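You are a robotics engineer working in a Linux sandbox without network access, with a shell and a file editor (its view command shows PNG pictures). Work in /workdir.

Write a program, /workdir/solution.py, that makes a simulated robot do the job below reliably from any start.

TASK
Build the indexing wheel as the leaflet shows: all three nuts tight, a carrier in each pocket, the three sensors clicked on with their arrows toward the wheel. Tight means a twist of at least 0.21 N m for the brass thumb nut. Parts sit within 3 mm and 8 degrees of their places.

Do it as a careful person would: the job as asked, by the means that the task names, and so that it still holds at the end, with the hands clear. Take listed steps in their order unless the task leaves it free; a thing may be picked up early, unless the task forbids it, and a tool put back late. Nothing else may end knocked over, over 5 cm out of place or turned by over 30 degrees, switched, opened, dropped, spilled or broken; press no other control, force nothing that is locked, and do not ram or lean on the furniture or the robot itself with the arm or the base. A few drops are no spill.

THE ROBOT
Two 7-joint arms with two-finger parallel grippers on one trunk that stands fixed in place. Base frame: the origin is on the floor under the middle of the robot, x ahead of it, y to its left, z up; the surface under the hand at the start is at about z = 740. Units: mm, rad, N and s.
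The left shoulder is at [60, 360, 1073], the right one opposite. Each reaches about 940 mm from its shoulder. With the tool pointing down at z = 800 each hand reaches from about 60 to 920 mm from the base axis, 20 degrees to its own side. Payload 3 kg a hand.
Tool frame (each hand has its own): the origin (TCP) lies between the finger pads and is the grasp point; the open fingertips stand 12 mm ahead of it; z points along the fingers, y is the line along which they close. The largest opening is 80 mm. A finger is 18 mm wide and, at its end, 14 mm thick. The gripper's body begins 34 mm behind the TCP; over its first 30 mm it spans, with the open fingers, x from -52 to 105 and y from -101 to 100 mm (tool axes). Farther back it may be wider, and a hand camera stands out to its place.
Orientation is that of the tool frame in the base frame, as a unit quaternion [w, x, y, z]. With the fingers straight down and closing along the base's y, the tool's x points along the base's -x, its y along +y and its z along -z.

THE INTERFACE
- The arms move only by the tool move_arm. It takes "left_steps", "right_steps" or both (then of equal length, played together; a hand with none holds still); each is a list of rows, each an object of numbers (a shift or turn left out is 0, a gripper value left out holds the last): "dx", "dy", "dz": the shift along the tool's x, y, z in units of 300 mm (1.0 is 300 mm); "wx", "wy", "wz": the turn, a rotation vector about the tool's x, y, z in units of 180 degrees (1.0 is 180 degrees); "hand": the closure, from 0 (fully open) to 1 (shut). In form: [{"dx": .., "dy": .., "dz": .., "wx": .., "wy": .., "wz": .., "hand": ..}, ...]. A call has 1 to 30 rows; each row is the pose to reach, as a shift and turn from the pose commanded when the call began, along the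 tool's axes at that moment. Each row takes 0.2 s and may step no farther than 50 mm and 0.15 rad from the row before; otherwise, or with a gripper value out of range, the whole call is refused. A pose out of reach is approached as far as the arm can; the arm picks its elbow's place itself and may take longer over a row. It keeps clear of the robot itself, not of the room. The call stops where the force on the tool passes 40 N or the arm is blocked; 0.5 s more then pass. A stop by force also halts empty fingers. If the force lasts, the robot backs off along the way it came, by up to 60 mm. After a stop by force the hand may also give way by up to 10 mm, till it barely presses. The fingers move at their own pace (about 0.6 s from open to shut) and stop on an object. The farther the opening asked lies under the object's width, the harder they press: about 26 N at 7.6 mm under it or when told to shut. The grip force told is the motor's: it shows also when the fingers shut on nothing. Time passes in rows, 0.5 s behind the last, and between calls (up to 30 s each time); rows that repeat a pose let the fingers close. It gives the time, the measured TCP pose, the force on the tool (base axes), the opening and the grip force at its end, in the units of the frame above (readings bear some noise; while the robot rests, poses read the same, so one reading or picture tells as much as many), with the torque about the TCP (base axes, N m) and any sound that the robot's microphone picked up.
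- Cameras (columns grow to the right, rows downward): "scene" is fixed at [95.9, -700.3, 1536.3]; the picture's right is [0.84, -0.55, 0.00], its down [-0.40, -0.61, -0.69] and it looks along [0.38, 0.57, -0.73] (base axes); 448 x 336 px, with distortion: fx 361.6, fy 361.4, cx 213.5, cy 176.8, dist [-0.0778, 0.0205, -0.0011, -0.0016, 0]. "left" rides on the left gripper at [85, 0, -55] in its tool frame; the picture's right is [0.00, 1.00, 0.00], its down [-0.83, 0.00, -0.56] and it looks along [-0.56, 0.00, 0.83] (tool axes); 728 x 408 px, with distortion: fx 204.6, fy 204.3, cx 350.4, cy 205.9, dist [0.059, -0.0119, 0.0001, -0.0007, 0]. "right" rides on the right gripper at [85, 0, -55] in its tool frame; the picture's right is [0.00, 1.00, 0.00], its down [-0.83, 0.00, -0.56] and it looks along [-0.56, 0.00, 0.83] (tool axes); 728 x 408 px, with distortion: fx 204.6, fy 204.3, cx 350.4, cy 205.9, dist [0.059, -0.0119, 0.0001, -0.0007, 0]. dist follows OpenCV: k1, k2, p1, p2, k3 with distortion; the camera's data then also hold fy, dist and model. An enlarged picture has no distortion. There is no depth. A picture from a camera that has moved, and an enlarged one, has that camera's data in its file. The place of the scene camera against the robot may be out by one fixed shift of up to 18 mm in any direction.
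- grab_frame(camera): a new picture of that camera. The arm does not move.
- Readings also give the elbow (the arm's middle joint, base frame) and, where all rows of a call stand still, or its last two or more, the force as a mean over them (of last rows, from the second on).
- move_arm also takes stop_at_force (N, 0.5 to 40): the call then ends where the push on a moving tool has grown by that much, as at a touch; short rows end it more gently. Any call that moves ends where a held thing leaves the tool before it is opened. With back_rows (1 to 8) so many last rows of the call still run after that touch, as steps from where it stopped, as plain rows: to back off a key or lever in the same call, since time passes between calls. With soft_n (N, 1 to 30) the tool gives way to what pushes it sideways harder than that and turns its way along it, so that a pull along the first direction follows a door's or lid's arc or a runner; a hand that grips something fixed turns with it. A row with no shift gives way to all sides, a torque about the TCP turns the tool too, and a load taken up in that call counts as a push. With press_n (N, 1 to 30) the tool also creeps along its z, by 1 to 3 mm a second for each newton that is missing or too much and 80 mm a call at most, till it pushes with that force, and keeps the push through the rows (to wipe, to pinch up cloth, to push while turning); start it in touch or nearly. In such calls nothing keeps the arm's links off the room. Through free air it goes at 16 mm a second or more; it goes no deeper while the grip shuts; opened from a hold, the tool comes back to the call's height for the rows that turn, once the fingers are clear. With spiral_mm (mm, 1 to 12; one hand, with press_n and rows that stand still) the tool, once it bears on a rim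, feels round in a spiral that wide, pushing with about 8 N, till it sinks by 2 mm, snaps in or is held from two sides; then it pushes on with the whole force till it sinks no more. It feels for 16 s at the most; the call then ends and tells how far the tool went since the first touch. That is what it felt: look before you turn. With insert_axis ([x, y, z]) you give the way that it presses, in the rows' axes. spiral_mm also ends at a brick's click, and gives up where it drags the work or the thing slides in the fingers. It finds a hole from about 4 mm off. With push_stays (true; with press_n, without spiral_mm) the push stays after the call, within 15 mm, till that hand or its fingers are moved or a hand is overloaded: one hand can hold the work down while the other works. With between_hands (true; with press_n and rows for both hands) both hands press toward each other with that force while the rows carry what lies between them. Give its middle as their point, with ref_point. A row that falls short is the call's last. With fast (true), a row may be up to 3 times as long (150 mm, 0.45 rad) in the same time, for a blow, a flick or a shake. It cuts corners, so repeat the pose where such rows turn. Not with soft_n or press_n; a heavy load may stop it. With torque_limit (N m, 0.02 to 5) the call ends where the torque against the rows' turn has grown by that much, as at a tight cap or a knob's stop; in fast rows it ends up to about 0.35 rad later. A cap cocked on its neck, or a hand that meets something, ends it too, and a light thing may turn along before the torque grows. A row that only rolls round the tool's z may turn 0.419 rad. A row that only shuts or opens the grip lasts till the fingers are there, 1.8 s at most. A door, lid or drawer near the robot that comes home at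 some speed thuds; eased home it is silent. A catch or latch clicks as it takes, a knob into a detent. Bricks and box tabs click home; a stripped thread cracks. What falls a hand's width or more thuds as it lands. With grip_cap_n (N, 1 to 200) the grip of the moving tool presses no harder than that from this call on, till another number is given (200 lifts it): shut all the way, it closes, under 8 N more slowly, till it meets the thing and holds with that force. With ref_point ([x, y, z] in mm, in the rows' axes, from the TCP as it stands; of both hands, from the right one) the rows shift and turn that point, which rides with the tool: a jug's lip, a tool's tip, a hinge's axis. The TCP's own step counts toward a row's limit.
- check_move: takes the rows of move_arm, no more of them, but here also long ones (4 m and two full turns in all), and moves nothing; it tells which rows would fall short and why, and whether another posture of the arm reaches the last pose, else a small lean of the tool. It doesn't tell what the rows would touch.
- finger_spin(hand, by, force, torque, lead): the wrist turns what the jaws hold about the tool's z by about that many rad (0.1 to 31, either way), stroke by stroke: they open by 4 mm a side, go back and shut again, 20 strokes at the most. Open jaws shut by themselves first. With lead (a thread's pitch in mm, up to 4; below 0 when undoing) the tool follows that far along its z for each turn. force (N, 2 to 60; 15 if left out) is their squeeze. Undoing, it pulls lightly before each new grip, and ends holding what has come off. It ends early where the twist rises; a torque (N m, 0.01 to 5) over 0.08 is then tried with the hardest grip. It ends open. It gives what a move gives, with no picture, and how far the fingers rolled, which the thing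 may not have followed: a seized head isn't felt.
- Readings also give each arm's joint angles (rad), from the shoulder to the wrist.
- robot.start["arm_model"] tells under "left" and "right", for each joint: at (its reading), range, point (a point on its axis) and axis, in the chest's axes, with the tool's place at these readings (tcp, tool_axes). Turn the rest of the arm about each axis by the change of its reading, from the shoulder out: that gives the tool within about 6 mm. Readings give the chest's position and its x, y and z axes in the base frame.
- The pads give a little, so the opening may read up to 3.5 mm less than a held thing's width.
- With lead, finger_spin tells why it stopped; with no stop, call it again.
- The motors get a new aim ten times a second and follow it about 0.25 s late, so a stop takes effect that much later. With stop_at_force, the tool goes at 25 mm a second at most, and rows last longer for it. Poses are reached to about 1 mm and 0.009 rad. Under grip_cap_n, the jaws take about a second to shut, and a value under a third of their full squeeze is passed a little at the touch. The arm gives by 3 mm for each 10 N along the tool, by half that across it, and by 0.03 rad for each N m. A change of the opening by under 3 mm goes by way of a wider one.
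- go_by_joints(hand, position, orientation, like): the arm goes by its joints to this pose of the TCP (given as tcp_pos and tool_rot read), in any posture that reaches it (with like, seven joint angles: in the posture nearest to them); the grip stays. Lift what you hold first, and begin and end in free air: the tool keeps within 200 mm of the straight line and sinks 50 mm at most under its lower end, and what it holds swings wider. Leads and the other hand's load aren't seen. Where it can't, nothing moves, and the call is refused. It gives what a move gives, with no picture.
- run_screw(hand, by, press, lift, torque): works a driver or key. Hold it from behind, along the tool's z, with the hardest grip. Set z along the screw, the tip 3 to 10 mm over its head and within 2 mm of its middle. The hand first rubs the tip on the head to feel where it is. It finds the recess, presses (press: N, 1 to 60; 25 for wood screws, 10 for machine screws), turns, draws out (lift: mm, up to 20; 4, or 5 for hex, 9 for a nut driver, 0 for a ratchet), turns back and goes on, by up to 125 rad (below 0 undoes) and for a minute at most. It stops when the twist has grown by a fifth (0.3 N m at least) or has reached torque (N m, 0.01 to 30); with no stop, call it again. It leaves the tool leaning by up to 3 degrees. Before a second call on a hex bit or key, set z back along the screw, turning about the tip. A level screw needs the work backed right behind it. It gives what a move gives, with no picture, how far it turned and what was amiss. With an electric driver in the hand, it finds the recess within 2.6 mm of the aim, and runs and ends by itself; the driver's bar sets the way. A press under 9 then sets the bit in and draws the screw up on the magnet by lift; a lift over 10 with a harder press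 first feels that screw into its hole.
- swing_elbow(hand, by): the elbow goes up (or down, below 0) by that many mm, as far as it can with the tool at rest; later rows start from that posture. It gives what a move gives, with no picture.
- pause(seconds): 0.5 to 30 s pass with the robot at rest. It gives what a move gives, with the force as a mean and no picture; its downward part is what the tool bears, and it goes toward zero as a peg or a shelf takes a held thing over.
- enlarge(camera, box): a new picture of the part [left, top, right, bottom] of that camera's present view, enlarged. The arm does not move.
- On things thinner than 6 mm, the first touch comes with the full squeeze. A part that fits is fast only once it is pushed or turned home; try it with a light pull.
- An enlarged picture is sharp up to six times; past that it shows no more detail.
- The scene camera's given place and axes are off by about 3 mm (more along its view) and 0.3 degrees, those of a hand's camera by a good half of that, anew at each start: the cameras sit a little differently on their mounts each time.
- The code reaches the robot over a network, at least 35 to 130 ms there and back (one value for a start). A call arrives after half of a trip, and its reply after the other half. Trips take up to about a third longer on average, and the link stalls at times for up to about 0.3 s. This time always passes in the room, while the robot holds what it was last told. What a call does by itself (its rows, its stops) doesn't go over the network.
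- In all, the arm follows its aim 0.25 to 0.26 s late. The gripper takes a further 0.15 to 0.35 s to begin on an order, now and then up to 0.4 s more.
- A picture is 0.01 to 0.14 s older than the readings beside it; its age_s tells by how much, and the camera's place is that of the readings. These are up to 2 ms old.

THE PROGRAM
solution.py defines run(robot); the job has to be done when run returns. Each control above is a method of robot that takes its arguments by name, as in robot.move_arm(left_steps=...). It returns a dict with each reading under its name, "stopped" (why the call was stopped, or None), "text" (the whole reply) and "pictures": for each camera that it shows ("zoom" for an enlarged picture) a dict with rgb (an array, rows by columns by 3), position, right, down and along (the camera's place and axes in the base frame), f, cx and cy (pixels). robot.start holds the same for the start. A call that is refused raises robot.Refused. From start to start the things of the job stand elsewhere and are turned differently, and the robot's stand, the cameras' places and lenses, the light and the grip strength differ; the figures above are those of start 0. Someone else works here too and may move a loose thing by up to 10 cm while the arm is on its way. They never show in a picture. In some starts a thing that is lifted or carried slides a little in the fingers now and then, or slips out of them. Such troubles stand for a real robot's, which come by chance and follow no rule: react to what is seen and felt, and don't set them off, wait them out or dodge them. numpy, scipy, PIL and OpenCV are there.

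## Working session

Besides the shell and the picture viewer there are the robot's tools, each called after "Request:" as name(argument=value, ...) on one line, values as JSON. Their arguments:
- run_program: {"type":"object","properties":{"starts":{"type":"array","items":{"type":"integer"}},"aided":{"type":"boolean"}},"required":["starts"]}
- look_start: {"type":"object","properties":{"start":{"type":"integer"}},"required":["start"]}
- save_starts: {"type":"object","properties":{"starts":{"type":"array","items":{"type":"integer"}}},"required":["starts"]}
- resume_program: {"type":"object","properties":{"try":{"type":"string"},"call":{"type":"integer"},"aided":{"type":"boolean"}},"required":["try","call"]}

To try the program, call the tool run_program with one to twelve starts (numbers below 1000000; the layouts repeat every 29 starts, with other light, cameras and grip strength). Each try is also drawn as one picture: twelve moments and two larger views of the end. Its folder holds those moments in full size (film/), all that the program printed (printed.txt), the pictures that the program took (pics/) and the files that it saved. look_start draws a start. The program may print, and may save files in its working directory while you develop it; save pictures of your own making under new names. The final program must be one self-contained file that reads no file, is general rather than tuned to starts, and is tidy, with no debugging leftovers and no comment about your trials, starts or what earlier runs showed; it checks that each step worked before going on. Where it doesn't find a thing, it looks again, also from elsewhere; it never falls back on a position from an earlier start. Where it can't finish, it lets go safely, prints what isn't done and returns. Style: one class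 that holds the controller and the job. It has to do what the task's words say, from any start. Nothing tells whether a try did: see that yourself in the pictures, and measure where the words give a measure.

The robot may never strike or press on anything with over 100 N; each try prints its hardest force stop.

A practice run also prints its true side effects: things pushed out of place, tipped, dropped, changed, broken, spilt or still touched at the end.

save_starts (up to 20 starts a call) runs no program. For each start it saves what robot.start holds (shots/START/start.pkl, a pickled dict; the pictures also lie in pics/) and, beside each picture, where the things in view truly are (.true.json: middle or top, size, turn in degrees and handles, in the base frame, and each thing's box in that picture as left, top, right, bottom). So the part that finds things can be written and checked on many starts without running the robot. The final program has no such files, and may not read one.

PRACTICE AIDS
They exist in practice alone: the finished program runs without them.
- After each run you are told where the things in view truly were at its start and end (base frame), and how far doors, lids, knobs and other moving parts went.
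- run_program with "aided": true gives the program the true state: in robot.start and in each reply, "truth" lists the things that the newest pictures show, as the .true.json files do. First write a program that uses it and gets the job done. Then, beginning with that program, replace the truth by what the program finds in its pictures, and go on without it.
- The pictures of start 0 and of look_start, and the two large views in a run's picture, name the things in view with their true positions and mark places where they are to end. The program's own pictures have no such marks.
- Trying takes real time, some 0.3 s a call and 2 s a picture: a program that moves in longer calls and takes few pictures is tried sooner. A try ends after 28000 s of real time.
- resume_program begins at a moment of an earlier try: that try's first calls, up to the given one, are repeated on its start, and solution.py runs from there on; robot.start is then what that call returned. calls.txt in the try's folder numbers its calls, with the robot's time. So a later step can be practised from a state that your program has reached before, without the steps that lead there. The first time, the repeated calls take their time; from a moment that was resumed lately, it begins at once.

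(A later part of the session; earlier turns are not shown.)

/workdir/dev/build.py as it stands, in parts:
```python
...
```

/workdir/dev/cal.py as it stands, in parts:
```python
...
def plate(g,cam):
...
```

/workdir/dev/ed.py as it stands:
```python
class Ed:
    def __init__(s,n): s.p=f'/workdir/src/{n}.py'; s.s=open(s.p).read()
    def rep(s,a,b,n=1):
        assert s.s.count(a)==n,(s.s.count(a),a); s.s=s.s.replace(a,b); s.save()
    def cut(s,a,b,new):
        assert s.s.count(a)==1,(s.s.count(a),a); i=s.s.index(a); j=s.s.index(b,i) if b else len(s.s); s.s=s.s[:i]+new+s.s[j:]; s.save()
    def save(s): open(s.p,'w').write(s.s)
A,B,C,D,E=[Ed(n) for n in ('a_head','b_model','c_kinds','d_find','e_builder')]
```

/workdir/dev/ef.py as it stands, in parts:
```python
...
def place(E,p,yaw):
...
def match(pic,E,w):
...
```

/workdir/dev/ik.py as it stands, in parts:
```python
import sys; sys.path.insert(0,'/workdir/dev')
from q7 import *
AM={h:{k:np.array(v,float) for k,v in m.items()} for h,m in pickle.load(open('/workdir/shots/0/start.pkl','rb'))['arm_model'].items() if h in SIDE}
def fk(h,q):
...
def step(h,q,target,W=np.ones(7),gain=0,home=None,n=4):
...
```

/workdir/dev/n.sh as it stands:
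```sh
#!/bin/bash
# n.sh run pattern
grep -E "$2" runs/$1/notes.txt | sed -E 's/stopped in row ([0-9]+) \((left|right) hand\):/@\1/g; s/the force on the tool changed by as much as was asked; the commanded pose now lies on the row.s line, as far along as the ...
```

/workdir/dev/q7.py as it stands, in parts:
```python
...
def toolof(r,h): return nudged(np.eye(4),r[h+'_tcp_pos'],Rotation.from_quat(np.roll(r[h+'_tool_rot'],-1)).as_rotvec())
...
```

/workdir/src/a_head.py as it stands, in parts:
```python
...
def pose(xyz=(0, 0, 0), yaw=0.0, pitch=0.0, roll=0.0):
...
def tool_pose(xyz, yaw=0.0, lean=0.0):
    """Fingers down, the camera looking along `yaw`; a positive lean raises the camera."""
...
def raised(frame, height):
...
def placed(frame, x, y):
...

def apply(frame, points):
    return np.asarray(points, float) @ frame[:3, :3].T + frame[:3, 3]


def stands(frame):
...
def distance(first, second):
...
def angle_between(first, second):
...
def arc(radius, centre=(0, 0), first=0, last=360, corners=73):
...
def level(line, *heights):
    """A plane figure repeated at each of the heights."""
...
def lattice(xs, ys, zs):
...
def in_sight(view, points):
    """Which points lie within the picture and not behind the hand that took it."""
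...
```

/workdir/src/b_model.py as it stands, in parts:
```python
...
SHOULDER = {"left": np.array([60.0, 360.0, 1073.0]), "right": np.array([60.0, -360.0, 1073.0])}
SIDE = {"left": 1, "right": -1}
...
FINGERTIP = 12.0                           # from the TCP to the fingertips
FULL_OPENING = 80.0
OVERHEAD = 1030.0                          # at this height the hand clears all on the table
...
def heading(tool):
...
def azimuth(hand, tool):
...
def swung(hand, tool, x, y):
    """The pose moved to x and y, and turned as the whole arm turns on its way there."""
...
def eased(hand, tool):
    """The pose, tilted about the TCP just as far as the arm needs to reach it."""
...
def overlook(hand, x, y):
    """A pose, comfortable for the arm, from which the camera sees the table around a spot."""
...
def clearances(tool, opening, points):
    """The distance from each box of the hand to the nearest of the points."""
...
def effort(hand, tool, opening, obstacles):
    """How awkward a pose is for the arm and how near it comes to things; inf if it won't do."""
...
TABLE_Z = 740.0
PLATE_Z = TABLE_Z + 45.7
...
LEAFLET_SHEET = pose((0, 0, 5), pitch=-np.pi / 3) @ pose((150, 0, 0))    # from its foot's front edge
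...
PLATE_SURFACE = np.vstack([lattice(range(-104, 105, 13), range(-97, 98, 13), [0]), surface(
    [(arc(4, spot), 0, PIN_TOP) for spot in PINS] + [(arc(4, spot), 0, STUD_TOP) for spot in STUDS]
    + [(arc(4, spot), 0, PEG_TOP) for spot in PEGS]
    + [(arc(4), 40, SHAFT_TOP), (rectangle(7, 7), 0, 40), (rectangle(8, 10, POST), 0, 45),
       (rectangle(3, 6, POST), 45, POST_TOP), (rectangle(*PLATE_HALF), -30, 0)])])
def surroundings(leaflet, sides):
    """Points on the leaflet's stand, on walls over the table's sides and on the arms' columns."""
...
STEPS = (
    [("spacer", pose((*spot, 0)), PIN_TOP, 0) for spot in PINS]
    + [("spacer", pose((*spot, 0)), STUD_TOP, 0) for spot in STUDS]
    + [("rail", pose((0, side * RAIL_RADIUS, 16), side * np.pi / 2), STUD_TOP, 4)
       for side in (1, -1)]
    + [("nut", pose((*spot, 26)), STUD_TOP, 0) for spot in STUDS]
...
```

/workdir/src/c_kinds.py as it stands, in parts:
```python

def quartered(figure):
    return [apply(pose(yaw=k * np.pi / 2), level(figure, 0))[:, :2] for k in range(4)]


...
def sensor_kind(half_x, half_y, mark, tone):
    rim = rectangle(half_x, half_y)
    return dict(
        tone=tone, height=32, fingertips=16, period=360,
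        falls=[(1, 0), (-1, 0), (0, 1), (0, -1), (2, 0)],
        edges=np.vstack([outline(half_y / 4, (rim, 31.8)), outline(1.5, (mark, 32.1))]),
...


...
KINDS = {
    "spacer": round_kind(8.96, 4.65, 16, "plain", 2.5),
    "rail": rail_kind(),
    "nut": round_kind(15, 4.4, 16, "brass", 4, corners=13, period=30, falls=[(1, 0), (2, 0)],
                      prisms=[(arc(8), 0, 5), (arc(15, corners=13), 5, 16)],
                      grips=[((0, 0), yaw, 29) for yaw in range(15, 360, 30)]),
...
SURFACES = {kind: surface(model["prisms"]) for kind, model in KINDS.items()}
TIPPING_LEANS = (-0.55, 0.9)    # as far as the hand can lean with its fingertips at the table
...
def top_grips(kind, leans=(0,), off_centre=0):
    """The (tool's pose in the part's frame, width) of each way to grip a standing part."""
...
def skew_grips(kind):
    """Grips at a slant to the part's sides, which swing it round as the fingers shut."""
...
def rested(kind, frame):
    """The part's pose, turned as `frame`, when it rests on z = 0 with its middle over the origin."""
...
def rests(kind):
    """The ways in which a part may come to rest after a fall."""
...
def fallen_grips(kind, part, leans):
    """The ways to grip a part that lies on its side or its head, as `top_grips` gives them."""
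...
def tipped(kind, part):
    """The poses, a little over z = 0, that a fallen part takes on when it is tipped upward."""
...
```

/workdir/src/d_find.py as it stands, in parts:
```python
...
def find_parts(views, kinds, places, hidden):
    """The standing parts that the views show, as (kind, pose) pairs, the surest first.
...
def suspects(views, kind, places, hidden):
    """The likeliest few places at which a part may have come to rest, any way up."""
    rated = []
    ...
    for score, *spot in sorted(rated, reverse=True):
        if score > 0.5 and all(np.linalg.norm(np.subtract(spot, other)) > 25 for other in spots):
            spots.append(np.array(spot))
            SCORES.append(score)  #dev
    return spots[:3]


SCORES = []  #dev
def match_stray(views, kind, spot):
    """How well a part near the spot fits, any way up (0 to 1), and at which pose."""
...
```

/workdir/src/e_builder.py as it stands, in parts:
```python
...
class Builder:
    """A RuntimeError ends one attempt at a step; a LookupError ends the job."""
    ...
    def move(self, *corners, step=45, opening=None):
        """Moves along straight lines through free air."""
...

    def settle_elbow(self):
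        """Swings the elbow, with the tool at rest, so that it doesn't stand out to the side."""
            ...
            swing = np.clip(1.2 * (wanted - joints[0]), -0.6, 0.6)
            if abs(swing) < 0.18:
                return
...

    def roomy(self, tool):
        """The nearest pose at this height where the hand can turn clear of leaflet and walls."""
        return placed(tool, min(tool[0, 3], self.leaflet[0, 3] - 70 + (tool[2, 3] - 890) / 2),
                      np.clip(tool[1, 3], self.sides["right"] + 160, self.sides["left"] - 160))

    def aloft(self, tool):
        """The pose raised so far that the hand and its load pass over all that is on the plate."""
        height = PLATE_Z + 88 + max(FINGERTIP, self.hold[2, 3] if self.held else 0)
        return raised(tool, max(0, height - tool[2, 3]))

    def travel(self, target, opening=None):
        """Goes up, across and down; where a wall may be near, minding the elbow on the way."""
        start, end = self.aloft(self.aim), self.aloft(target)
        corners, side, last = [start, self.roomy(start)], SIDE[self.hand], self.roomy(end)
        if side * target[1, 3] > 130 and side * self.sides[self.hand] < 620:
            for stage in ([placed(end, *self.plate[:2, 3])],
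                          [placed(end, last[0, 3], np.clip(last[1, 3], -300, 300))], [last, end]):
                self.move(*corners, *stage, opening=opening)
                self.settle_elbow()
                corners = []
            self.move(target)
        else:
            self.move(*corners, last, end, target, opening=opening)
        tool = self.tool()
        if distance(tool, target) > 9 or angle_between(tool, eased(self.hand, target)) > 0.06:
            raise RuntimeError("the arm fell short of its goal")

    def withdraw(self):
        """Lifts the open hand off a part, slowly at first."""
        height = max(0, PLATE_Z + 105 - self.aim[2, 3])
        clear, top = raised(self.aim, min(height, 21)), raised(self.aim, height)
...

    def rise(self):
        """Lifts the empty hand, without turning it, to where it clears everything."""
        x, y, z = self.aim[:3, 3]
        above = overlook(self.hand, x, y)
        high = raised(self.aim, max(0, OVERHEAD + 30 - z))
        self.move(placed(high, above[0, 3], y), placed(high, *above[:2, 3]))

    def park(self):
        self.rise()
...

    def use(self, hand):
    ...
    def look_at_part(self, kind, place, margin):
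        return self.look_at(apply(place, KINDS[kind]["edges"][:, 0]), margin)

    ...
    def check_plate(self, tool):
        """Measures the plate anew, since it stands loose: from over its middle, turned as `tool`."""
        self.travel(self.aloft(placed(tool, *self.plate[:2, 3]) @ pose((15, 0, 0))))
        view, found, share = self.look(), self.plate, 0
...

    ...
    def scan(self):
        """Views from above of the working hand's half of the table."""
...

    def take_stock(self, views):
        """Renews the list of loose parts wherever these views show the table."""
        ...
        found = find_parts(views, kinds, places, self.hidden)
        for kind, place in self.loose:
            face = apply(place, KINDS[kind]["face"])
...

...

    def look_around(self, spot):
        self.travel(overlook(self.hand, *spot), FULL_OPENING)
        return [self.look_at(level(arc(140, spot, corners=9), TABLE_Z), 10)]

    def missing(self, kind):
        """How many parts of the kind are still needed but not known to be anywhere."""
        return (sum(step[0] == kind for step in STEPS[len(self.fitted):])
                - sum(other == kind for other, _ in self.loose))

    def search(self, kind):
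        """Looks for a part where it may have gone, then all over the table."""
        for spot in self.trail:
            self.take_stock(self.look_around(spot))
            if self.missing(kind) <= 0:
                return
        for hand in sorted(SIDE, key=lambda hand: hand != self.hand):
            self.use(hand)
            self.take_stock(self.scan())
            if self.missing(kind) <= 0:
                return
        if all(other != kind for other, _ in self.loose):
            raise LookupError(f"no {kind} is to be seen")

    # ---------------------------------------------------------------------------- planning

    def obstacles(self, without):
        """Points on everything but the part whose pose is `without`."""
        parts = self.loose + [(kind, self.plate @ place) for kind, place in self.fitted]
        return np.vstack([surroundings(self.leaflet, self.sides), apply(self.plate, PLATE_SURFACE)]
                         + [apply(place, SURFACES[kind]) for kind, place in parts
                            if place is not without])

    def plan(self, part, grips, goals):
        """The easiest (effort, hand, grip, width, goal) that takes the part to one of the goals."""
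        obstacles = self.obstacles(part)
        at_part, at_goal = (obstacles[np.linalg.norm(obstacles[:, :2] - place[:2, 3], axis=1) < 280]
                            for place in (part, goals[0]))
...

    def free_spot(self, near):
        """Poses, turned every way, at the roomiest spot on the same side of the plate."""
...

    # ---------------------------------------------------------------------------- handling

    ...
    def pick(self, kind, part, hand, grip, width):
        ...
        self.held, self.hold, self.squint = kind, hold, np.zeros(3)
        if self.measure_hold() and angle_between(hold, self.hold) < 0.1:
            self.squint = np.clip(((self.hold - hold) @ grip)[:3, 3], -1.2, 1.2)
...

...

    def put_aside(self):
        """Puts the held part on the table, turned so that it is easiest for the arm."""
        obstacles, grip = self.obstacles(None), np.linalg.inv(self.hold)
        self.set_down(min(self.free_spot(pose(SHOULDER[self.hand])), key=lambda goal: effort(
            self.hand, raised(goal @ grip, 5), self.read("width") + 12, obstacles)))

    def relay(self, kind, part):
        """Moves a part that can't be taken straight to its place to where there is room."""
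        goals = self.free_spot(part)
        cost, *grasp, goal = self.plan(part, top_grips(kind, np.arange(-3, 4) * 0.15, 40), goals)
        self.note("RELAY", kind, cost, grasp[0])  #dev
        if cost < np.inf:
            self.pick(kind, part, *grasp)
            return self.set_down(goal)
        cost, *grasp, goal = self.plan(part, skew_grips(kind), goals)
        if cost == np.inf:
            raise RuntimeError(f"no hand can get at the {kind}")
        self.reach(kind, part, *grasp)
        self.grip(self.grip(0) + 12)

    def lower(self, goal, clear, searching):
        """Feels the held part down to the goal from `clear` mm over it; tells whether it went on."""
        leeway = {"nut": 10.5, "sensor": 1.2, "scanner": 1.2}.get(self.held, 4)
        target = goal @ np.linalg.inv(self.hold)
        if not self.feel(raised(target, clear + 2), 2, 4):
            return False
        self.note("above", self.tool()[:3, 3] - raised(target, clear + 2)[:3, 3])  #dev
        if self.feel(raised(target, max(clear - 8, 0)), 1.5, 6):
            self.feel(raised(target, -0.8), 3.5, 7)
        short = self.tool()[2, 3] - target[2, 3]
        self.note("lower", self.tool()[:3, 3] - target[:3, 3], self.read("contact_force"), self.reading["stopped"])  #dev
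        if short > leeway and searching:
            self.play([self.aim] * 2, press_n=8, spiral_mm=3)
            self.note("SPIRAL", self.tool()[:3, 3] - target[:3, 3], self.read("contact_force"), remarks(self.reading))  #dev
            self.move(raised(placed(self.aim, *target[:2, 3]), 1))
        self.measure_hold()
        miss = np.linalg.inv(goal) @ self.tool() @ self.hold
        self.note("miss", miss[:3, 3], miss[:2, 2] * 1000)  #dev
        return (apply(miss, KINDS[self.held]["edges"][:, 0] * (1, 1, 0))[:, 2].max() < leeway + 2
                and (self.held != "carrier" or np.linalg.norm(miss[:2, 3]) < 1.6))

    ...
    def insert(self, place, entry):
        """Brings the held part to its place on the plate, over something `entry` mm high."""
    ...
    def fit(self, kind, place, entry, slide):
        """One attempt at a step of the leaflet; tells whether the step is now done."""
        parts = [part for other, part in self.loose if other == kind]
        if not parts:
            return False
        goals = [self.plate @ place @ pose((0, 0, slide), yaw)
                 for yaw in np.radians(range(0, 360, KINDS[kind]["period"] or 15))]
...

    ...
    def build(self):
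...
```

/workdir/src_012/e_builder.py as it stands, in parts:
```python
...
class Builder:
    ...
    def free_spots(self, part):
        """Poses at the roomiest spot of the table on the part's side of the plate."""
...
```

View /workdir/v/a.png

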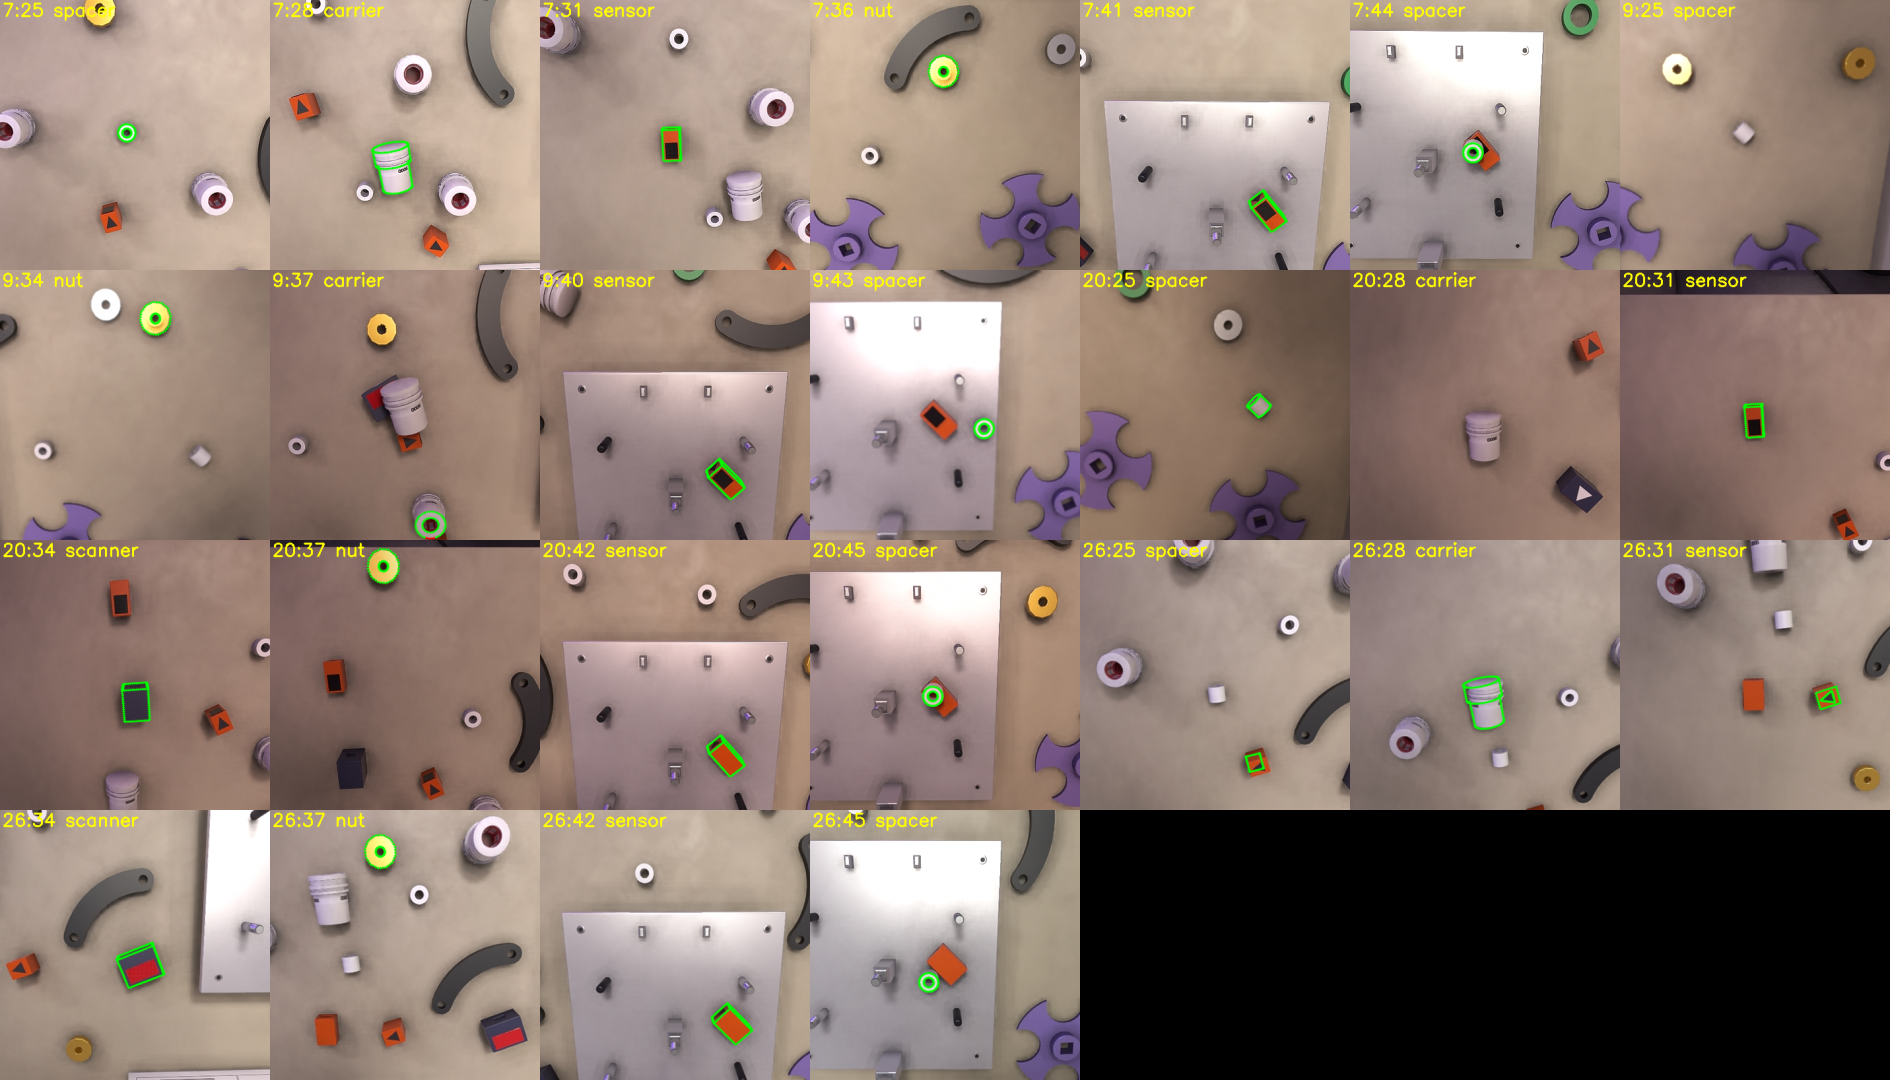

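```bash
cd /workdir && cat > /tmp/e.py <<'EOF'
import sys; sys.path.insert(0,'/workdir/dev')
from ed import *
A.rep('''def apply(frame, points):''','''def turned(spot):
    """Upright poses at the spot, turned every way."""
    return [pose(spot, yaw) for yaw in np.radians(range(0, 360, 15))]


def apply(frame, points):''')
D.rep('if score > 0.5 and all(','if score > 0.45 and all(')
D.rep('return spots[:3]','return spots[:4]')
E.rep('def settle_elbow(self):','def settle_elbow(self, slack):')
E.rep('if abs(swing) < 0.18:','if abs(swing) < slack:')
E.cut('    def roomy(','    def withdraw(','''    def roomy(self, tool):
        """The nearest pose at this height where the hand can turn clear of leaflet and walls."""
        x, y, z = tool[:3, 3]
        upright = tool_pose((x, y, z), heading(tool), np.clip(tool[2, 0], -0.3, 0.3))
        return swung(self.hand, upright, min(x, self.leaflet[0, 3] - 70 + (z - 890) / 2),
                     np.clip(y, self.sides["right"] + 160, self.sides["left"] - 160))

    def aloft(self, tool):
        """The pose raised so far that the hand and its load pass over all that is on the plate."""
        load = apply(self.hold, SURFACES[self.held])[:, 2].max() if self.held else 0
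        return raised(tool, max(0, PLATE_Z + 88 + max(FINGERTIP, load) - tool[2, 3]))

    def travel(self, target, opening=None):
        """Goes up, across and down, minding the elbow; in stages where a wall may be near."""
        start, end = self.aloft(self.aim), self.aloft(target)
        corners, side, last = [start, self.roomy(start)], SIDE[self.hand], self.roomy(end)
        stages, slack = [last[:2, 3]], 0.45
        if side * target[1, 3] > 130 and side * self.sides[self.hand] < 620:
            x, y = last[:2, 3]
            stages, slack = [self.plate[:2, 3], (x, np.clip(y, -300, 300)), (x, y)], 0.18
        for stage in stages:
            self.move(*corners, swung(self.hand, last, *stage), opening=opening)
            self.settle_elbow(slack)
            corners = []
        self.move(end, target)
        tool = self.tool()
        if distance(tool, target) > 9 or angle_between(tool, eased(self.hand, target)) > 0.06:
            raise RuntimeError("the arm fell short of its goal")

''')
E.cut('    def rise(','    def park(','''    def rise(self):
        """Lifts the empty hand to where it clears everything."""
        x, y, z = self.aim[:3, 3]
        above = overlook(self.hand, x, y)
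        high = raised(self.aim, max(0, OVERHEAD + 30 - z))
        self.move(swung(self.hand, high, above[0, 3], y), swung(self.hand, high, *above[:2, 3]))

''')
E.rep('''        return self.look_at(apply(place, KINDS[kind]["edges"][:, 0]), margin)''',
'''        points = KINDS[kind]["edges"][:, 0] if stands(place) else SURFACES[kind]
        return self.look_at(apply(place, points), margin)''')
E.rep('''from over its middle, turned as `tool`."""
        self.travel(self.aloft(placed(tool, *self.plate[:2, 3]) @ pose((15, 0, 0))))''',
'''from over its middle, on the way to `tool`."""
        self.travel(self.aloft(swung(self.hand, tool, *self.plate[:2, 3]) @ pose((15, 0, 0))))''')
E.rep('''Measures the plate anew, since it stands loose: from over''','''Measures the loose plate anew from over''')
E.cut('    def look_around(','    def missing(','''    def look_around(self, spot):
        self.travel(overlook(self.hand, *spot), FULL_OPENING)
        return self.look_at(level(arc(140, spot, corners=9), TABLE_Z), 10)

    def outlooks(self):
        """Sets of views: of where the part last handled may have gone, then of all the table."""
        yield [self.look_around(spot) for spot in self.trail]
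        for hand in sorted(SIDE, key=lambda hand: hand != self.hand):
            self.use(hand)
            yield self.scan()

    def examine(self, kind, spot):
        """Looks at a spot from all sides; gives how well a part fits there, and at which pose."""
        obstacles, options, views = self.obstacles(None), {}, []
        for hand, side in SIDE.items():
            yaws = azimuth(hand, pose(spot)) + side * np.array([-3.05, -1.55, 0, 1.5])
            tools = [self.roomy(self.aloft(tool_pose(spot, yaw) @ pose((60, 0, 0)))) for yaw in yaws]
            options[hand] = [tool for tool in tools
                             if effort(hand, tool, FULL_OPENING, obstacles) < np.inf]
        self.use(max(SIDE, key=lambda hand: (len(options[hand]), hand == self.hand)))
        marks = level(arc(10, spot[:2], corners=9), spot[2] + 5)
        for tool in options[self.hand]:
            self.travel(tool, FULL_OPENING)
            view = self.look_at(marks, 22 + np.ptp(SURFACES[kind], axis=0).max() / 3)
            if (in_sight(view, marks) & ~self.hidden(view, marks)).all():
                views.append(view)
        if views: result = match_stray(views, kind, spot); self.note("EXAMINE", kind, spot, len(views), result[1][:3, 3], str(SCORES[-1]).replace("np.float64", ""), keep=(kind, spot, len(options[self.hand]))); return result  #dev
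        return match_stray(views, kind, spot) if views else (0, pose(spot))

''')
E.cut('    def search(','    # ---------------------------------------------------------------------------- planning','''    def find_stray(self, views, kind):
        """Looks for a part that has fallen over or onto the plate, and lists it if it is found."""
        places = np.vstack([self.table(2), apply(self.plate, lattice(*[range(-106, 107, 2)] * 2, [0]))])
        taken = [self.plate[:3, 3]] + [place[:3, 3] for _, place in self.parts()]
        best = (0.5, None)
        for spot in suspects(views, kind, places[KDTree(taken).query(places)[0] > 17], self.hidden):
            if best[0] < 0.75:
                best = max(best, self.examine(kind, spot), key=lambda match: match[0])
        if best[1] is not None:
            self.loose.append((kind, best[1]))

    def search(self, kind):
        """Looks until all parts of the kind are found, and how those stand that have moved."""
        known = [part for _, part in self.loose if stands(part)]
        for views in self.outlooks():
            self.take_stock(views)
            for part in self.at_hand(kind):
                if HEADSTAND in KINDS[kind]["falls"] and all(distance(part, old) > 8 for old in known):
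                    score, seen = self.examine(kind, part[:3, 3])
                    if score > 0.5:
                        part[:] = seen
                    known.append(part)
            if self.missing(kind) > 0:
                self.find_stray(views, kind)
            if self.missing(kind) <= 0:
                return
        if not self.at_hand(kind):
            raise LookupError(f"no {kind} is to be seen")

''')
E.cut('    def missing(','    def find_stray(','''    def at_hand(self, kind):
        return [part for other, part in self.loose if other == kind]

    def missing(self, kind):
        """How many parts of the kind are still needed but not known to be anywhere."""
        return sum(step[0] == kind for step in STEPS[len(self.fitted):]) - len(self.at_hand(kind))

''')
E.cut('    def take_stock(','        for kind, place in self.loose:','''    def table(self, spacing):
        return lattice(self.plate[0, 3] + np.arange(-250, 400, spacing),
                       np.arange(self.sides["right"], self.sides["left"], spacing), [TABLE_Z])

    def take_stock(self, views):
        """Renews the list of loose parts wherever these views show the table."""
        kinds = dict.fromkeys(step[0] for step in STEPS[len(self.fitted):])
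        found = find_parts(views, kinds, self.table(1.5), self.hidden)
''')
E.cut('    def obstacles(','    def plan(','''    def parts(self):
        return self.loose + [(kind, self.plate @ place) for kind, place in self.fitted]

    def obstacles(self, without):
        """Points on everything but the part whose pose is `without`."""
        return np.vstack([surroundings(self.leaflet, self.sides), apply(self.plate, PLATE_SURFACE)]
                         + [apply(place, SURFACES[kind]) for kind, place in self.parts()
                            if place is not without])

''')
E.rep('axis=1) < 280]','axis=1) < 320]')
E.cut('    def free_spot(','    # ---------------------------------------------------------------------------- handling','''    def free_spots(self, kind, near):
        """Spots with room for a part: first those on the same side of the plate, by their room."""
        x, y = self.plate[:2, 3]
        lanes = np.arange(170, 380, 20) * (1 if near[1, 3] > y else -1)
        spots = lattice(np.arange(435, x + 90, 20), y + np.r_[lanes, -lanes], [TABLE_Z])
        room, _ = KDTree(self.obstacles(near)[:, :2]).query(spots[:, :2])
        order = np.lexsort((-room, (spots[:, 1] - y) * lanes[0] < 0))
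        return spots[order][room[order] >= min(room.max(), abs(SURFACES[kind][:, :2]).max() + 16)]

''')
E.rep('''        if self.measure_hold() and angle_between(''','''        if stands(found) and self.measure_hold() and angle_between(''')
E.cut('    def put_aside(','    def lower(','''    def put_aside(self):
        """Puts the held part on the table, turned so that it is easiest for the arm."""
        obstacles, grip = self.obstacles(None), np.linalg.inv(self.hold)
        rest = min(rests(self.held), key=lambda rest: (rest @ grip)[2, 2])
        goals = [turn @ rest for spot in self.free_spots(self.held, pose(SHOULDER[self.hand]))[:10]
                 for turn in turned(spot)]
        self.set_down(min(goals, key=lambda goal: effort(
            self.hand, raised(goal @ grip, 5), self.read("width") + 12, obstacles)))

    def shift(self, kind, part, options):
        """Moves the part by the first possible one of the (grips, goals); tells whether it did."""
        for grips, goals in options:
            cost, *grasp, goal = self.plan(part, grips, goals) if goals else (np.inf, None)
            if cost < np.inf:
                self.note("SHIFT", kind, cost, grasp[0], "lean", (part @ grasp[1])[2, 0], (goal @ grasp[1])[2, 0], goal[:3, 3], goal[2, 2])  #dev
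                self.pick(kind, part, *grasp)
                self.set_down(goal)
                return True
        return False

    def relay(self, kind, part):
        """Moves a part that can't be taken straight to its place to where there is room."""
        grips, spots = top_grips(kind, np.arange(-3, 4) * 0.15, 40), self.free_spots(kind, part)
        if not self.shift(kind, part, ((grips, turned(spot)) for spot in spots[::8])):
            cost, *grasp, _ = self.plan(part, skew_grips(kind), [part])
            self.note("SKEW", kind, cost, grasp[0])  #dev
            if cost == np.inf:
                raise RuntimeError(f"no hand can get at the {kind}")
            self.reach(kind, part, *grasp)
            self.grip(self.grip(0) + 12)

    def right(self, kind, part):
        """Tips a fallen part a quarter turn upward, or lays it where that can be done."""
        def tipping(spot, fallen=part):
            return (fallen_grips(kind, fallen, TIPPING_LEANS),
                    [turn @ rest for rest, turn in itertools.product(tipped(kind, fallen), turned(spot))])

        def laying(spot):
            goals = [turn @ rested(kind, part) for turn in turned(spot)]
            rated = [(self.plan(goal, *tipping(spot, goal))[0], goal) for goal in goals]
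            least = min(cost for cost, _ in rated)
            return (fallen_grips(kind, part, (0, -0.3, 0.3)),
                    [goal for cost, goal in rated if cost < least + 2])

        spots = self.free_spots(kind, part)
        if not self.shift(kind, part, itertools.chain(map(tipping, spots), map(laying, spots[::3]))):
            raise RuntimeError(f"no hand can get at the fallen {kind}")

''')
E.cut('''        parts = [part for other, part in self.loose if other == kind]
        if not parts:''','''        goals = [self.plate @ place @ pose(''','''        parts = self.at_hand(kind)
        parts = [part for part in parts if part[2, 3] > TABLE_Z + 1][:1] or parts    # strays first
        if not parts:
            return False
        if not stands(parts[0]):
            self.right(kind, parts[0])
            return False
''')
C.rep('''def quartered(figure):''','''HEADSTAND = (2, 0)


def quartered(figure):''')
C.s=C.s.replace(', (2, 0)]',', HEADSTAND]'); C.save()
EOF
python3 /tmp/e.py && python3 dev/build.py
cat > dev/sim.py <<'EOF'
"""offline kinematic run of the job from a survey snapshot: sim.py [shuffle=N] [drop=P] runs/DIR..."""
import sys,time,traceback; sys.path.insert(0,'/workdir/dev')
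from ik import *
import lg
opt=dict(a.split('=') for a in sys.argv[1:] if '=' in a)
def ik(h,q,T):
    for k in range(6): q=step(h,q,T)
    return q
class Fake:
    class Refused(Exception): pass
class Sim(Builder):
    def note(s,*a,keep=None):
        if a[0].isupper(): s.notes.append(f'#{len(s.fitted)} '+' '.join(f'{x:.2f}' if isinstance(x,float) else str(x) for x in a))
    def snapshot(s): pass
    def tool(s): return s.T[s.hand]
    def read(s,n): return {'joint angles':s.q[s.hand],'width':np.array(s.w),'contact_force':np.zeros(3),'elbow':np.zeros(3)}[n]
    def worst(s,k,v):
        if v<s.W.get(k,(1e9,))[0]: s.W[k]=(v,len(s.fitted),s.hand[0],[f.name for f in traceback.extract_stack()[-7:-3] if f.name not in('move','fit','complete','build')],s.tool()[:3,3].round().tolist())
    def check(s,obs):
        h=s.hand; q=s.q[h]; r=AM[h]['range']; m=np.minimum(q-r[:,0],r[:,1]-q); P=fk(h,q)[1]
        for j in range(7): s.worst(f'q{j+1}',m[j])
        if h=='left': s.worst('elbow',405-P[3][1])
        s.worst('gap',clearances(s.tool(),s.w,obs).min())
        # forearm against leaflet
        arm=np.linspace(P[3],P[5],12); loc=apply(np.linalg.inv(s.leaflet@LEAFLET_SHEET),arm); s.worst('arm',np.linalg.norm(np.maximum(abs(loc)-(150,210,0),0),axis=1).min()-60)
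    def play(s,poses,opening=None,**o):
        obs=s.obstacles(s.target); h=s.hand; s.ncalls+=1
        if opening is not None: s.w=opening or s.want
        for T in poses:
            if distance(T,s.T[h])>50 or angle_between(T,s.T[h])>(.15 if distance(T,s.T[h])>.01 else .419): s.notes.append('REFUSED')
            s.q[h]=step(h,s.q[h],T); s.T[h]=s.aim=T; s.rows+=1; s.check(obs[np.linalg.norm(obs[:,:2]-T[:2,3],axis=1)<330])
        if s.held and s.slip and s.aim[2,3]>870:
            k=s.held; s.held=None; s.slip=False; tree=KDTree(s.obstacles(None)[:,:2])
            while True:
                xy=s.trail[0]+rng.normal(0,35,2)
                if tree.query(xy)[0]>25 and xy[0]>s.plate[0,3]-230 and xy[1]<500: break
            R=rests(k); s.loose.append((k,pose((*xy,TABLE_Z),rng.uniform(0,7))@R[rng.integers(1,len(R))])); raise RuntimeError(f'drop {k} {xy.round()} {s.loose[-1][1][2,:3].round()}')
        return True
    def go_by_joints(s,T,like):
        h=s.hand; q1=ik(h,np.array(like,float),T); obs=s.obstacles(None); s.nj+=1
        for q in np.linspace(s.q[h],q1,6): s.q[h]=q; s.T[h]=fk(h,q)[0]; s.check(obs)
        s.T[h]=s.aim=T
    def look(s,*a): return None
    look_at=look
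    def hidden(s,v,p): return np.zeros(len(p),bool)
    def take_stock(s,v): pass
    def search(s,kind):
        for p in s.trail: s.look_around(p)
        if HEADSTAND in KINDS[kind]['falls'] or not stands(s.loose[-1][1]):
            k,P=s.loose[-1]; s.examine(k,(P-rested(k,P))[:3,3])
    def measure_hold(s): return True
    def reach(s,kind,part,hand,grip,width):
        s.target=part; s.want=width; return Builder.reach(s,kind,part,hand,grip,width)
    def pick(s,kind,part,*a):
        Builder.pick(s,kind,part,*a); s.slip=stands(part) and len(s.tried)==1 and bool(KINDS[kind]['falls']) and rng.random()<float(opt.get('drop',0))
    def set_down(s,goal):
        k=s.held; Builder.set_down(s,goal); mid=apply(goal,(0,0,KINDS[k]['height']/2)); R=rests(k)
        if KINDS[k]['period']<90: R=[r@pose(yaw=y) for r in R for y in np.arange(4)*np.pi/2]
        s.loose.append((k,min((pose((*mid[:2],TABLE_Z),y)@r for r in R for y in np.arange(0,6.3,.03)),key=lambda P:-np.trace(P[:3,:3].T@goal[:3,:3]))))
    def clicked(s): return True
    def roll(s,a,**o): Builder.roll(s,a); return 'torque_limit' not in o
    def snug(s): return .3
lg.refine=lambda v,k,g,s:(g,1); lg.match_plate=lambda v,g,a,b:(g,1); lg.in_sight=lambda v,p:np.ones(len(p),bool); lg.match_stray=lambda v,k,s:(1,pose(s)); lg.SCORES.append(''); lg.traceback=traceback
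for d in [a for a in sys.argv[1:] if '=' not in a]:
  for n in range(int(opt.get('shuffle',1))):
    rng=np.random.default_rng([n,int(opt.get('seed',0)),int(d.split('start')[1])])
    S=pickle.load(open(d+'/log.pkl','rb'))['snaps'][0][1]; b=Sim.__new__(Sim); vars(b).update(S)
    b.robot=Fake; b.q={h:np.array(b.reading[h+'_joint angles']) for h in SIDE}; b.T={h:toolof(b.reading,h) for h in SIDE}; b.aim=b.tool()
    b.w=80; b.W={}; b.notes=[]; b.target=None; b.slip=False; b.rows=b.ncalls=b.nj=0; t=time.time()
    if 'shuffle' in opt:
        b.loose=[(k,p@pose(yaw=rng.uniform(0,7))) for k,p in b.loose]
    b.build()
    lim=dict(elbow=5,gap=1.5,arm=30)
    print(d[5:],n,len(b.fitted),f'{time.time()-t:.0f}s rows {b.rows} calls {b.ncalls} gbj {b.nj}',flush=True)
    for k,v in b.W.items():
        if v[0]<lim.get(k,.03): print('    !',k,round(v[0],2),*v[1:])
    for x in b.notes:
        if 'v' in opt or not ('EXAMINE' in x or 'SHIFT' in x or 'drop' in x): print('     ',x[:200])
EOF
python3 dev/sim.py v=1 runs/018_start{2,3,6,7,8,9} & python3 dev/sim.py v=1 runs/018_start{10,11,12,13,20,26} > /tmp/o2; wait; cat /tmp/o2
```

```text
1506 lines
018_start2 0 20 8s rows 1944 calls 376 gbj 17
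    ! gap 0.7 11 l ['insert', 'lower', 'feel'] [450.0, 20.0, 842.0]
      #8 SHIFT ring 4.60 left lean 0.15 0.15 [435.   329.89 740.  ] 1.00
018_start3 0 20 7s rows 1811 calls 354 gbj 15
    ! gap 0.7 11 l ['insert', 'lower', 'feel'] [500.0, 20.0, 842.0]
Stopped: the rail can't be taken to its place. Not done: rail, nut, nut, ring, wheel, wheel, collar, nut, carrier, carrier, carrier, carrier, sensor, sensor, scanner
018_start6 0 5 9s rows 1243 calls 223 gbj 7
    ! gap 1.5 4 l ['insert', 'lower', 'feel'] [500.0, 101.0, 820.0]
      #5 SKEW rail 17.04 right
      #5 SKEW rail 16.69 right
      #5 SKEW rail 16.84 right
      #5 SKEW rail 17.17 right
      #5 SKEW rail 19.93 right
      #5 SKEW rail 20.22 left
      #5 SKEW rail 19.84 left
      #5 SKEW rail 20.12 left
      #5 SKEW rail 20.29 left
      #5 SKEW rail 23.43 left
      #5 SKEW rail 26.42 right
      #5 SKEW rail 27.05 right
      #5 SKEW rail 28.69 right
      #5 SKEW rail 28.84 right
      #5 GAVEUP Traceback (most recent call last):|  File "<string>", line 1449, in build|  File "<string>", line 1438, in complete|LookupError: the rail can't be taken to its place|
018_start7 0 20 8s rows 1748 calls 352 gbj 14
    ! gap 0.7 11 l ['insert', 'lower', 'feel'] [500.0, 20.0, 842.0]
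018_start8 0 20 7s rows 1799 calls 352 gbj 10
    ! gap 0.7 11 l ['insert', 'lower', 'feel'] [500.0, 20.0, 842.0]
018_start9 0 20 7s rows 1919 calls 371 gbj 14
    ! gap 0.7 11 r ['insert', 'lower', 'feel'] [500.0, 20.0, 842.0]
      #5 SHIFT rail 6.37 left lean -0.00 -0.00 [475.   389.98 740.  ] 1.00
Stopped: the rail can't be taken to its place. Not done: rail, nut, nut, ring, wheel, wheel, collar, nut, carrier, carrier, carrier, carrier, sensor, sensor, scanner
018_start10 0 5 8s rows 1202 calls 225 gbj 12
      #5 SKEW rail 11.08 right
      #5 SKEW rail 18.18 right
      #5 SKEW rail 18.80 left
      #5 SKEW rail 25.56 left
      #5 SKEW rail 28.08 right
      #5 SKEW rail 29.90 right
      #5 SKEW rail 35.80 left
      #5 SKEW rail 37.56 left
      #5 SKEW rail 42.30 right
      #5 SKEW rail 44.68 right
      #5 SKEW rail 49.96 left
      #5 SKEW rail 52.40 left
      #5 SKEW rail 54.30 right
      #5 SKEW rail 61.68 right
      #5 GAVEUP Traceback (most recent call last):|  File "<string>", line 1449, in build|  File "<string>", line 1438, in complete|LookupError: the rail can't be taken to its place|
018_start11 0 20 7s rows 1780 calls 348 gbj 12
    ! gap 0.7 11 l ['insert', 'lower', 'feel'] [500.0, 20.0, 842.0]
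018_start12 0 20 8s rows 1956 calls 373 gbj 10
    ! gap 0.7 11 l ['insert', 'lower', 'feel'] [600.0, 20.0, 842.0]
      #18 SHIFT sensor 4.52 right lean -0.00 -0.00 [ 635.  -350.1  740. ] 1.00
      #18 EXAMINE sensor [ 635.  -350.1  740. ] 4 [ 635.  -350.1  740. ] 
018_start13 0 20 7s rows 1984 calls 389 gbj 17
    ! elbow 4.41 12 l ['set_down', 'set_down', 'travel'] [313.0, 392.0, 893.0]
    ! gap 0.7 11 l ['insert', 'lower', 'feel'] [500.0, 20.0, 842.0]
      #12 SHIFT nut 5.79 left lean 0.30 0.30 [515.   329.91 740.  ] 1.00
      #12 EXAMINE nut [515.   329.91 740.  ] 4 [515.   329.91 740.  ] 
018_start20 0 20 8s rows 1861 calls 367 gbj 13
    ! gap 0.7 11 l ['insert', 'lower', 'feel'] [550.0, 20.0, 842.0]
      #5 SHIFT rail 11.68 right lean -0.30 -0.30 [ 475.   -170.07  740.  ] 1.00
018_start26 0 20 8s rows 2198 calls 406 gbj 15
    ! elbow -20.66 7 l ['pick', 'reach', 'reach', 'feel'] [329.0, 480.0, 756.0]
    ! gap 0.0 7 l ['reach', 'reach', 'travel'] [329.0, 480.0, 848.0]
      #12 SHIFT nut 7.22 left lean -0.15 -0.15 [495.   329.86 740.  ] 1.00
      #12 EXAMINE nut [495.   329.86 740.  ] 4 [495.   329.86 740.  ] 
      #18 SHIFT sensor 6.02 right lean -0.15 -0.15 [ 435.   -350.14  740.  ] 1.00
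      #18 EXAMINE sensor [ 435.   -350.14  740.  ] 3 [ 435.   -350.14  740.  ] 
```

```bash
cd /workdir && python3 - <<'EOF'
import re
s=open('dev/sim.py').read()
s=s.replace("        # forearm","        if opt.get('trace')==str(len(s.fitted)) and abs(s.tool()[1,3])>280: print(h,s.tool()[:3,3].round(),s.tool()[:3,2],round(heading(s.tool()),2),q,P[3][1].round(),clearances(s.tool(),s.w,obs).round()[4:])\n        # forearm")
s=s.replace("""        s.target=part; s.want=width; return Builder.reach(s,kind,part,hand,grip,width)
""","""        s.target=part; s.want=width; r=Builder.reach(s,kind,part,hand,grip,width)
        if traceback.extract_stack()[-2].name=='relay':
            g=min(top_grips(kind,off_centre=40),key=lambda g:distance(g[0],grip)+angle_between(g[0],grip))[0]; part[:]=part@grip@np.linalg.inv(g)
        return r
""").replace("gap=1.5","gap=.6")
open('dev/sim.py','w').write(s)
EOF
python3 dev/sim.py trace=7 runs/018_start26 | awk 'NR<16 || NR%6==0' | cut -c1-200; python3 dev/sim.py v=1 runs/018_start{6,10}; dev/n.sh 018_start26 'around|#7 '
```

```text
right [ 656. -283. 1188.] [-0. -0. -1.] -0.05 [ 0.13  0.12 -0.01  1.61  0.    1.41  0.18] -344.0 [inf inf inf inf inf inf inf]
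right [ 660. -350. 1220.] [ 0.  0. -1.] 0.0 [ 0.01  0.13  0.01  1.52 -0.    1.49  0.02] -358.0 [inf inf inf inf inf inf inf]
left [ 647.  322. 1192.] [ 0.  0. -1.] 0.04 [ 0.04  0.08  0.03  1.66 -0.    1.4   0.1 ] 354.0 [inf inf inf inf inf inf inf]
left [ 633.  295. 1164.] [ 0.  0. -1.] 0.07 [ 0.07  0.04  0.05  1.77 -0.    1.32  0.19] 350.0 [inf inf inf inf inf inf inf]
left [340. 282. 886.] [-0.11  0.03 -0.99] 0.86 [ 0.2  -0.35  0.09  2.99  0.06  0.62  1.09] 359.0 [inf inf inf inf inf inf inf]
left [329. 300. 886.] [-0.17  0.04 -0.98] 0.88 [ 0.16 -0.37  0.07  2.99  0.04  0.7   1.08] 360.0 [inf inf inf inf inf inf inf]
left [329. 326. 886.] [-0.2   0.02 -0.98] 0.97 [ 0.1  -0.37  0.03  2.99  0.02  0.72  1.09] 361.0 [inf inf inf inf inf inf inf]
left [329. 352. 886.] [-0.21  0.01 -0.98] 1.07 [ 0.03 -0.37 -0.    2.99 -0.    0.73  1.11] 362.0 [inf inf inf inf inf inf inf]
left [329. 378. 886.] [-0.21 -0.01 -0.98] 1.16 [-0.03 -0.37 -0.04  2.99 -0.02  0.73  1.12] 362.0 [103.  92. 118. 220. 179.  80.  99.]
left [329. 404. 886.] [-0.19 -0.03 -0.98] 1.25 [-0.09 -0.37 -0.08  2.98 -0.05  0.72  1.13] 363.0 [ 83.  70.  75. 196. 148.  58.  64.]
left [329. 429. 886.] [-0.17 -0.04 -0.98] 1.34 [-0.16 -0.36 -0.11  2.98 -0.07  0.69  1.14] 364.0 [ 64.  52.  49. 172. 122.  37.  41.]
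left [329. 455. 886.] [-0.13 -0.05 -0.99] 1.43 [-0.22 -0.35 -0.15  2.98 -0.09  0.65  1.16] 365.0 [ 47.  35.  24. 148.  97.  18.  19.]
left [329. 480. 886.] [-0.09 -0.04 -1.  ] 1.52 [-0.28 -0.34 -0.18  2.98 -0.11  0.6   1.18] 366.0 [ 30.  18.   0. 125.  73.   1.   1.]
left [329. 480. 848.] [-0.09 -0.04 -1.  ] 1.52 [-0.26 -0.18 -0.19  2.99 -0.09  0.44  1.16] 381.0 [ 30.  18.   0. 125.  73.   1.   0.]
left [329. 480. 811.] [-0.07 -0.03 -1.  ] 1.52 [-0.22 -0.01 -0.2   2.99 -0.01  0.24  1.11] 393.0 [ 31.  20.   1. 126.  74.   2.   0.]
left [329. 480. 799.] [-0.06 -0.03 -1.  ] 1.53 [-0.22  0.05 -0.18  2.99  0.06  0.17  1.06] 396.0 [ 32.  21.   2. 127.  75.   3.   0.]
left [329. 480. 776.] [-0.02 -0.01 -1.  ] 1.53 [-0.34  0.17 -0.01  2.98  0.23  0.01  0.94] 406.0 [33. 22.  3. 83. 76.  5.  1.]
left [329. 480. 759.] [ 0.  0. -1.] 1.53 [-0.44  0.27  0.09  2.97  0.24 -0.1   0.93] 423.0 [33. 23.  4. 65. 77.  7.  3.]
left [329. 480. 801.] [-0.06 -0.03 -1.  ] 1.53 [-0.14  0.04 -0.26  2.98  0.07  0.18  1.06] 394.0 [ 32.  20.   2. 126.  74.   3.   0.]
left [339. 358. 890.] [-0.17  0.   -0.99] 1.05 [ 0.14 -0.38 -0.16  2.98 -0.1   0.71  1.13] 379.0 [inf inf inf inf inf inf inf]
    ! gap 0.0 7 l ['reach', 'reach', 'travel'] [329.0, 480.0, 848.0]
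018_start6 0 20 8s rows 2023 calls 385 gbj 15
      #5 SKEW rail 17.04 right
      #12 SHIFT nut 5.91 right lean -0.15 -0.15 [ 555. -230.  740.] 1.00
      #12 EXAMINE nut [ 555. -230.  740.] 4 [ 555. -230.  740.] 
018_start10 0 20 10s rows 2174 calls 416 gbj 20
      #5 SKEW rail 11.08 right
      #12 SHIFT nut 4.65 left lean 0.15 0.15 [535.   329.99 740.  ] 1.00
      #12 EXAMINE nut [535.   329.99 740.  ] 4 [535.   329.99 740.  ] 
      #19 SHIFT scanner 9.75 right lean 0.30 0.30 [ 435.   -350.01  740.  ] 1.00
      #19 EXAMINE scanner [ 435.   -350.01  740.  ] 3 [ 435.   -350.01  740.  ] 
c75 v22 #0 around [195. 42.] -0.06 538.00 -678.00
c309 v64 #7 plan nut left 17.09 1.53 -0.79
c313 v64 #7 settle 0.51 [ 0.98 0.32 -0.32] [ 0.98 0.31 -0.32] 231.20
c314 v64 #7 settle 0.51 [ 0.98 0.31 -0.32] [ 0.98 0.31 -0.32] 231.20
c315 v64 #7 settle 0.51 [ 0.98 0.31 -0.32] [ 0.98 0.31 -0.32] 231.20
c317 v64 #7 settle 0.27 [ 0.58 -0.4 -0.44] [ 0.37 -0.37 -0.18] 388.70
c321 v65 #7 pick nut left [329.3 480.39] [-0.22 1.01] 0.90
c323 v65 #7 grip 29.70 29 [-0.58 0.3 1.2 ]
c325 v66 #7 hold [0.03 0.26 0. ] [5.08 0.13 0.06] 0.97
c329 v67 #7 replate [-0.1 -0.07] -1.58 0.71 0.25
c332 v68 #7 hold [0.09 0.02 0.1 ] [-0.71 2.99 3.82] 0.95
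c333 v68 #7 above [ 1.54 -0.29 -0.5 ]
c334 v68 #7 lower [ 1.74 0.21 14.4 ] [ 0. -1.1 0.5] @4 TOUCH
c335 v68 #7 SPIRAL [ 0.54 -0.29 7.4 ] [ 0.3 -1.7 -0.4] the left tool went since the first touch: [0.2, -0.3, -0.4] | @2 it sank and bears again, or is held from two sides
c338 v69 #7 hold [ 0.27 0.02 -0.44] [-1.46 -3.17 -0.62] 0.97
c338 v69 #7 miss [-0.11 0.28 7.84] [0.89 0.74]
c406 v69 #7 snug 0.45 [0.36 0.47 0.45]
c406 v69 #7 tight 12 9.70 [0.37 0.67 1.7 ]
c410 v70 #7 inspect [0.64 0.84] -0.24 0.97
```

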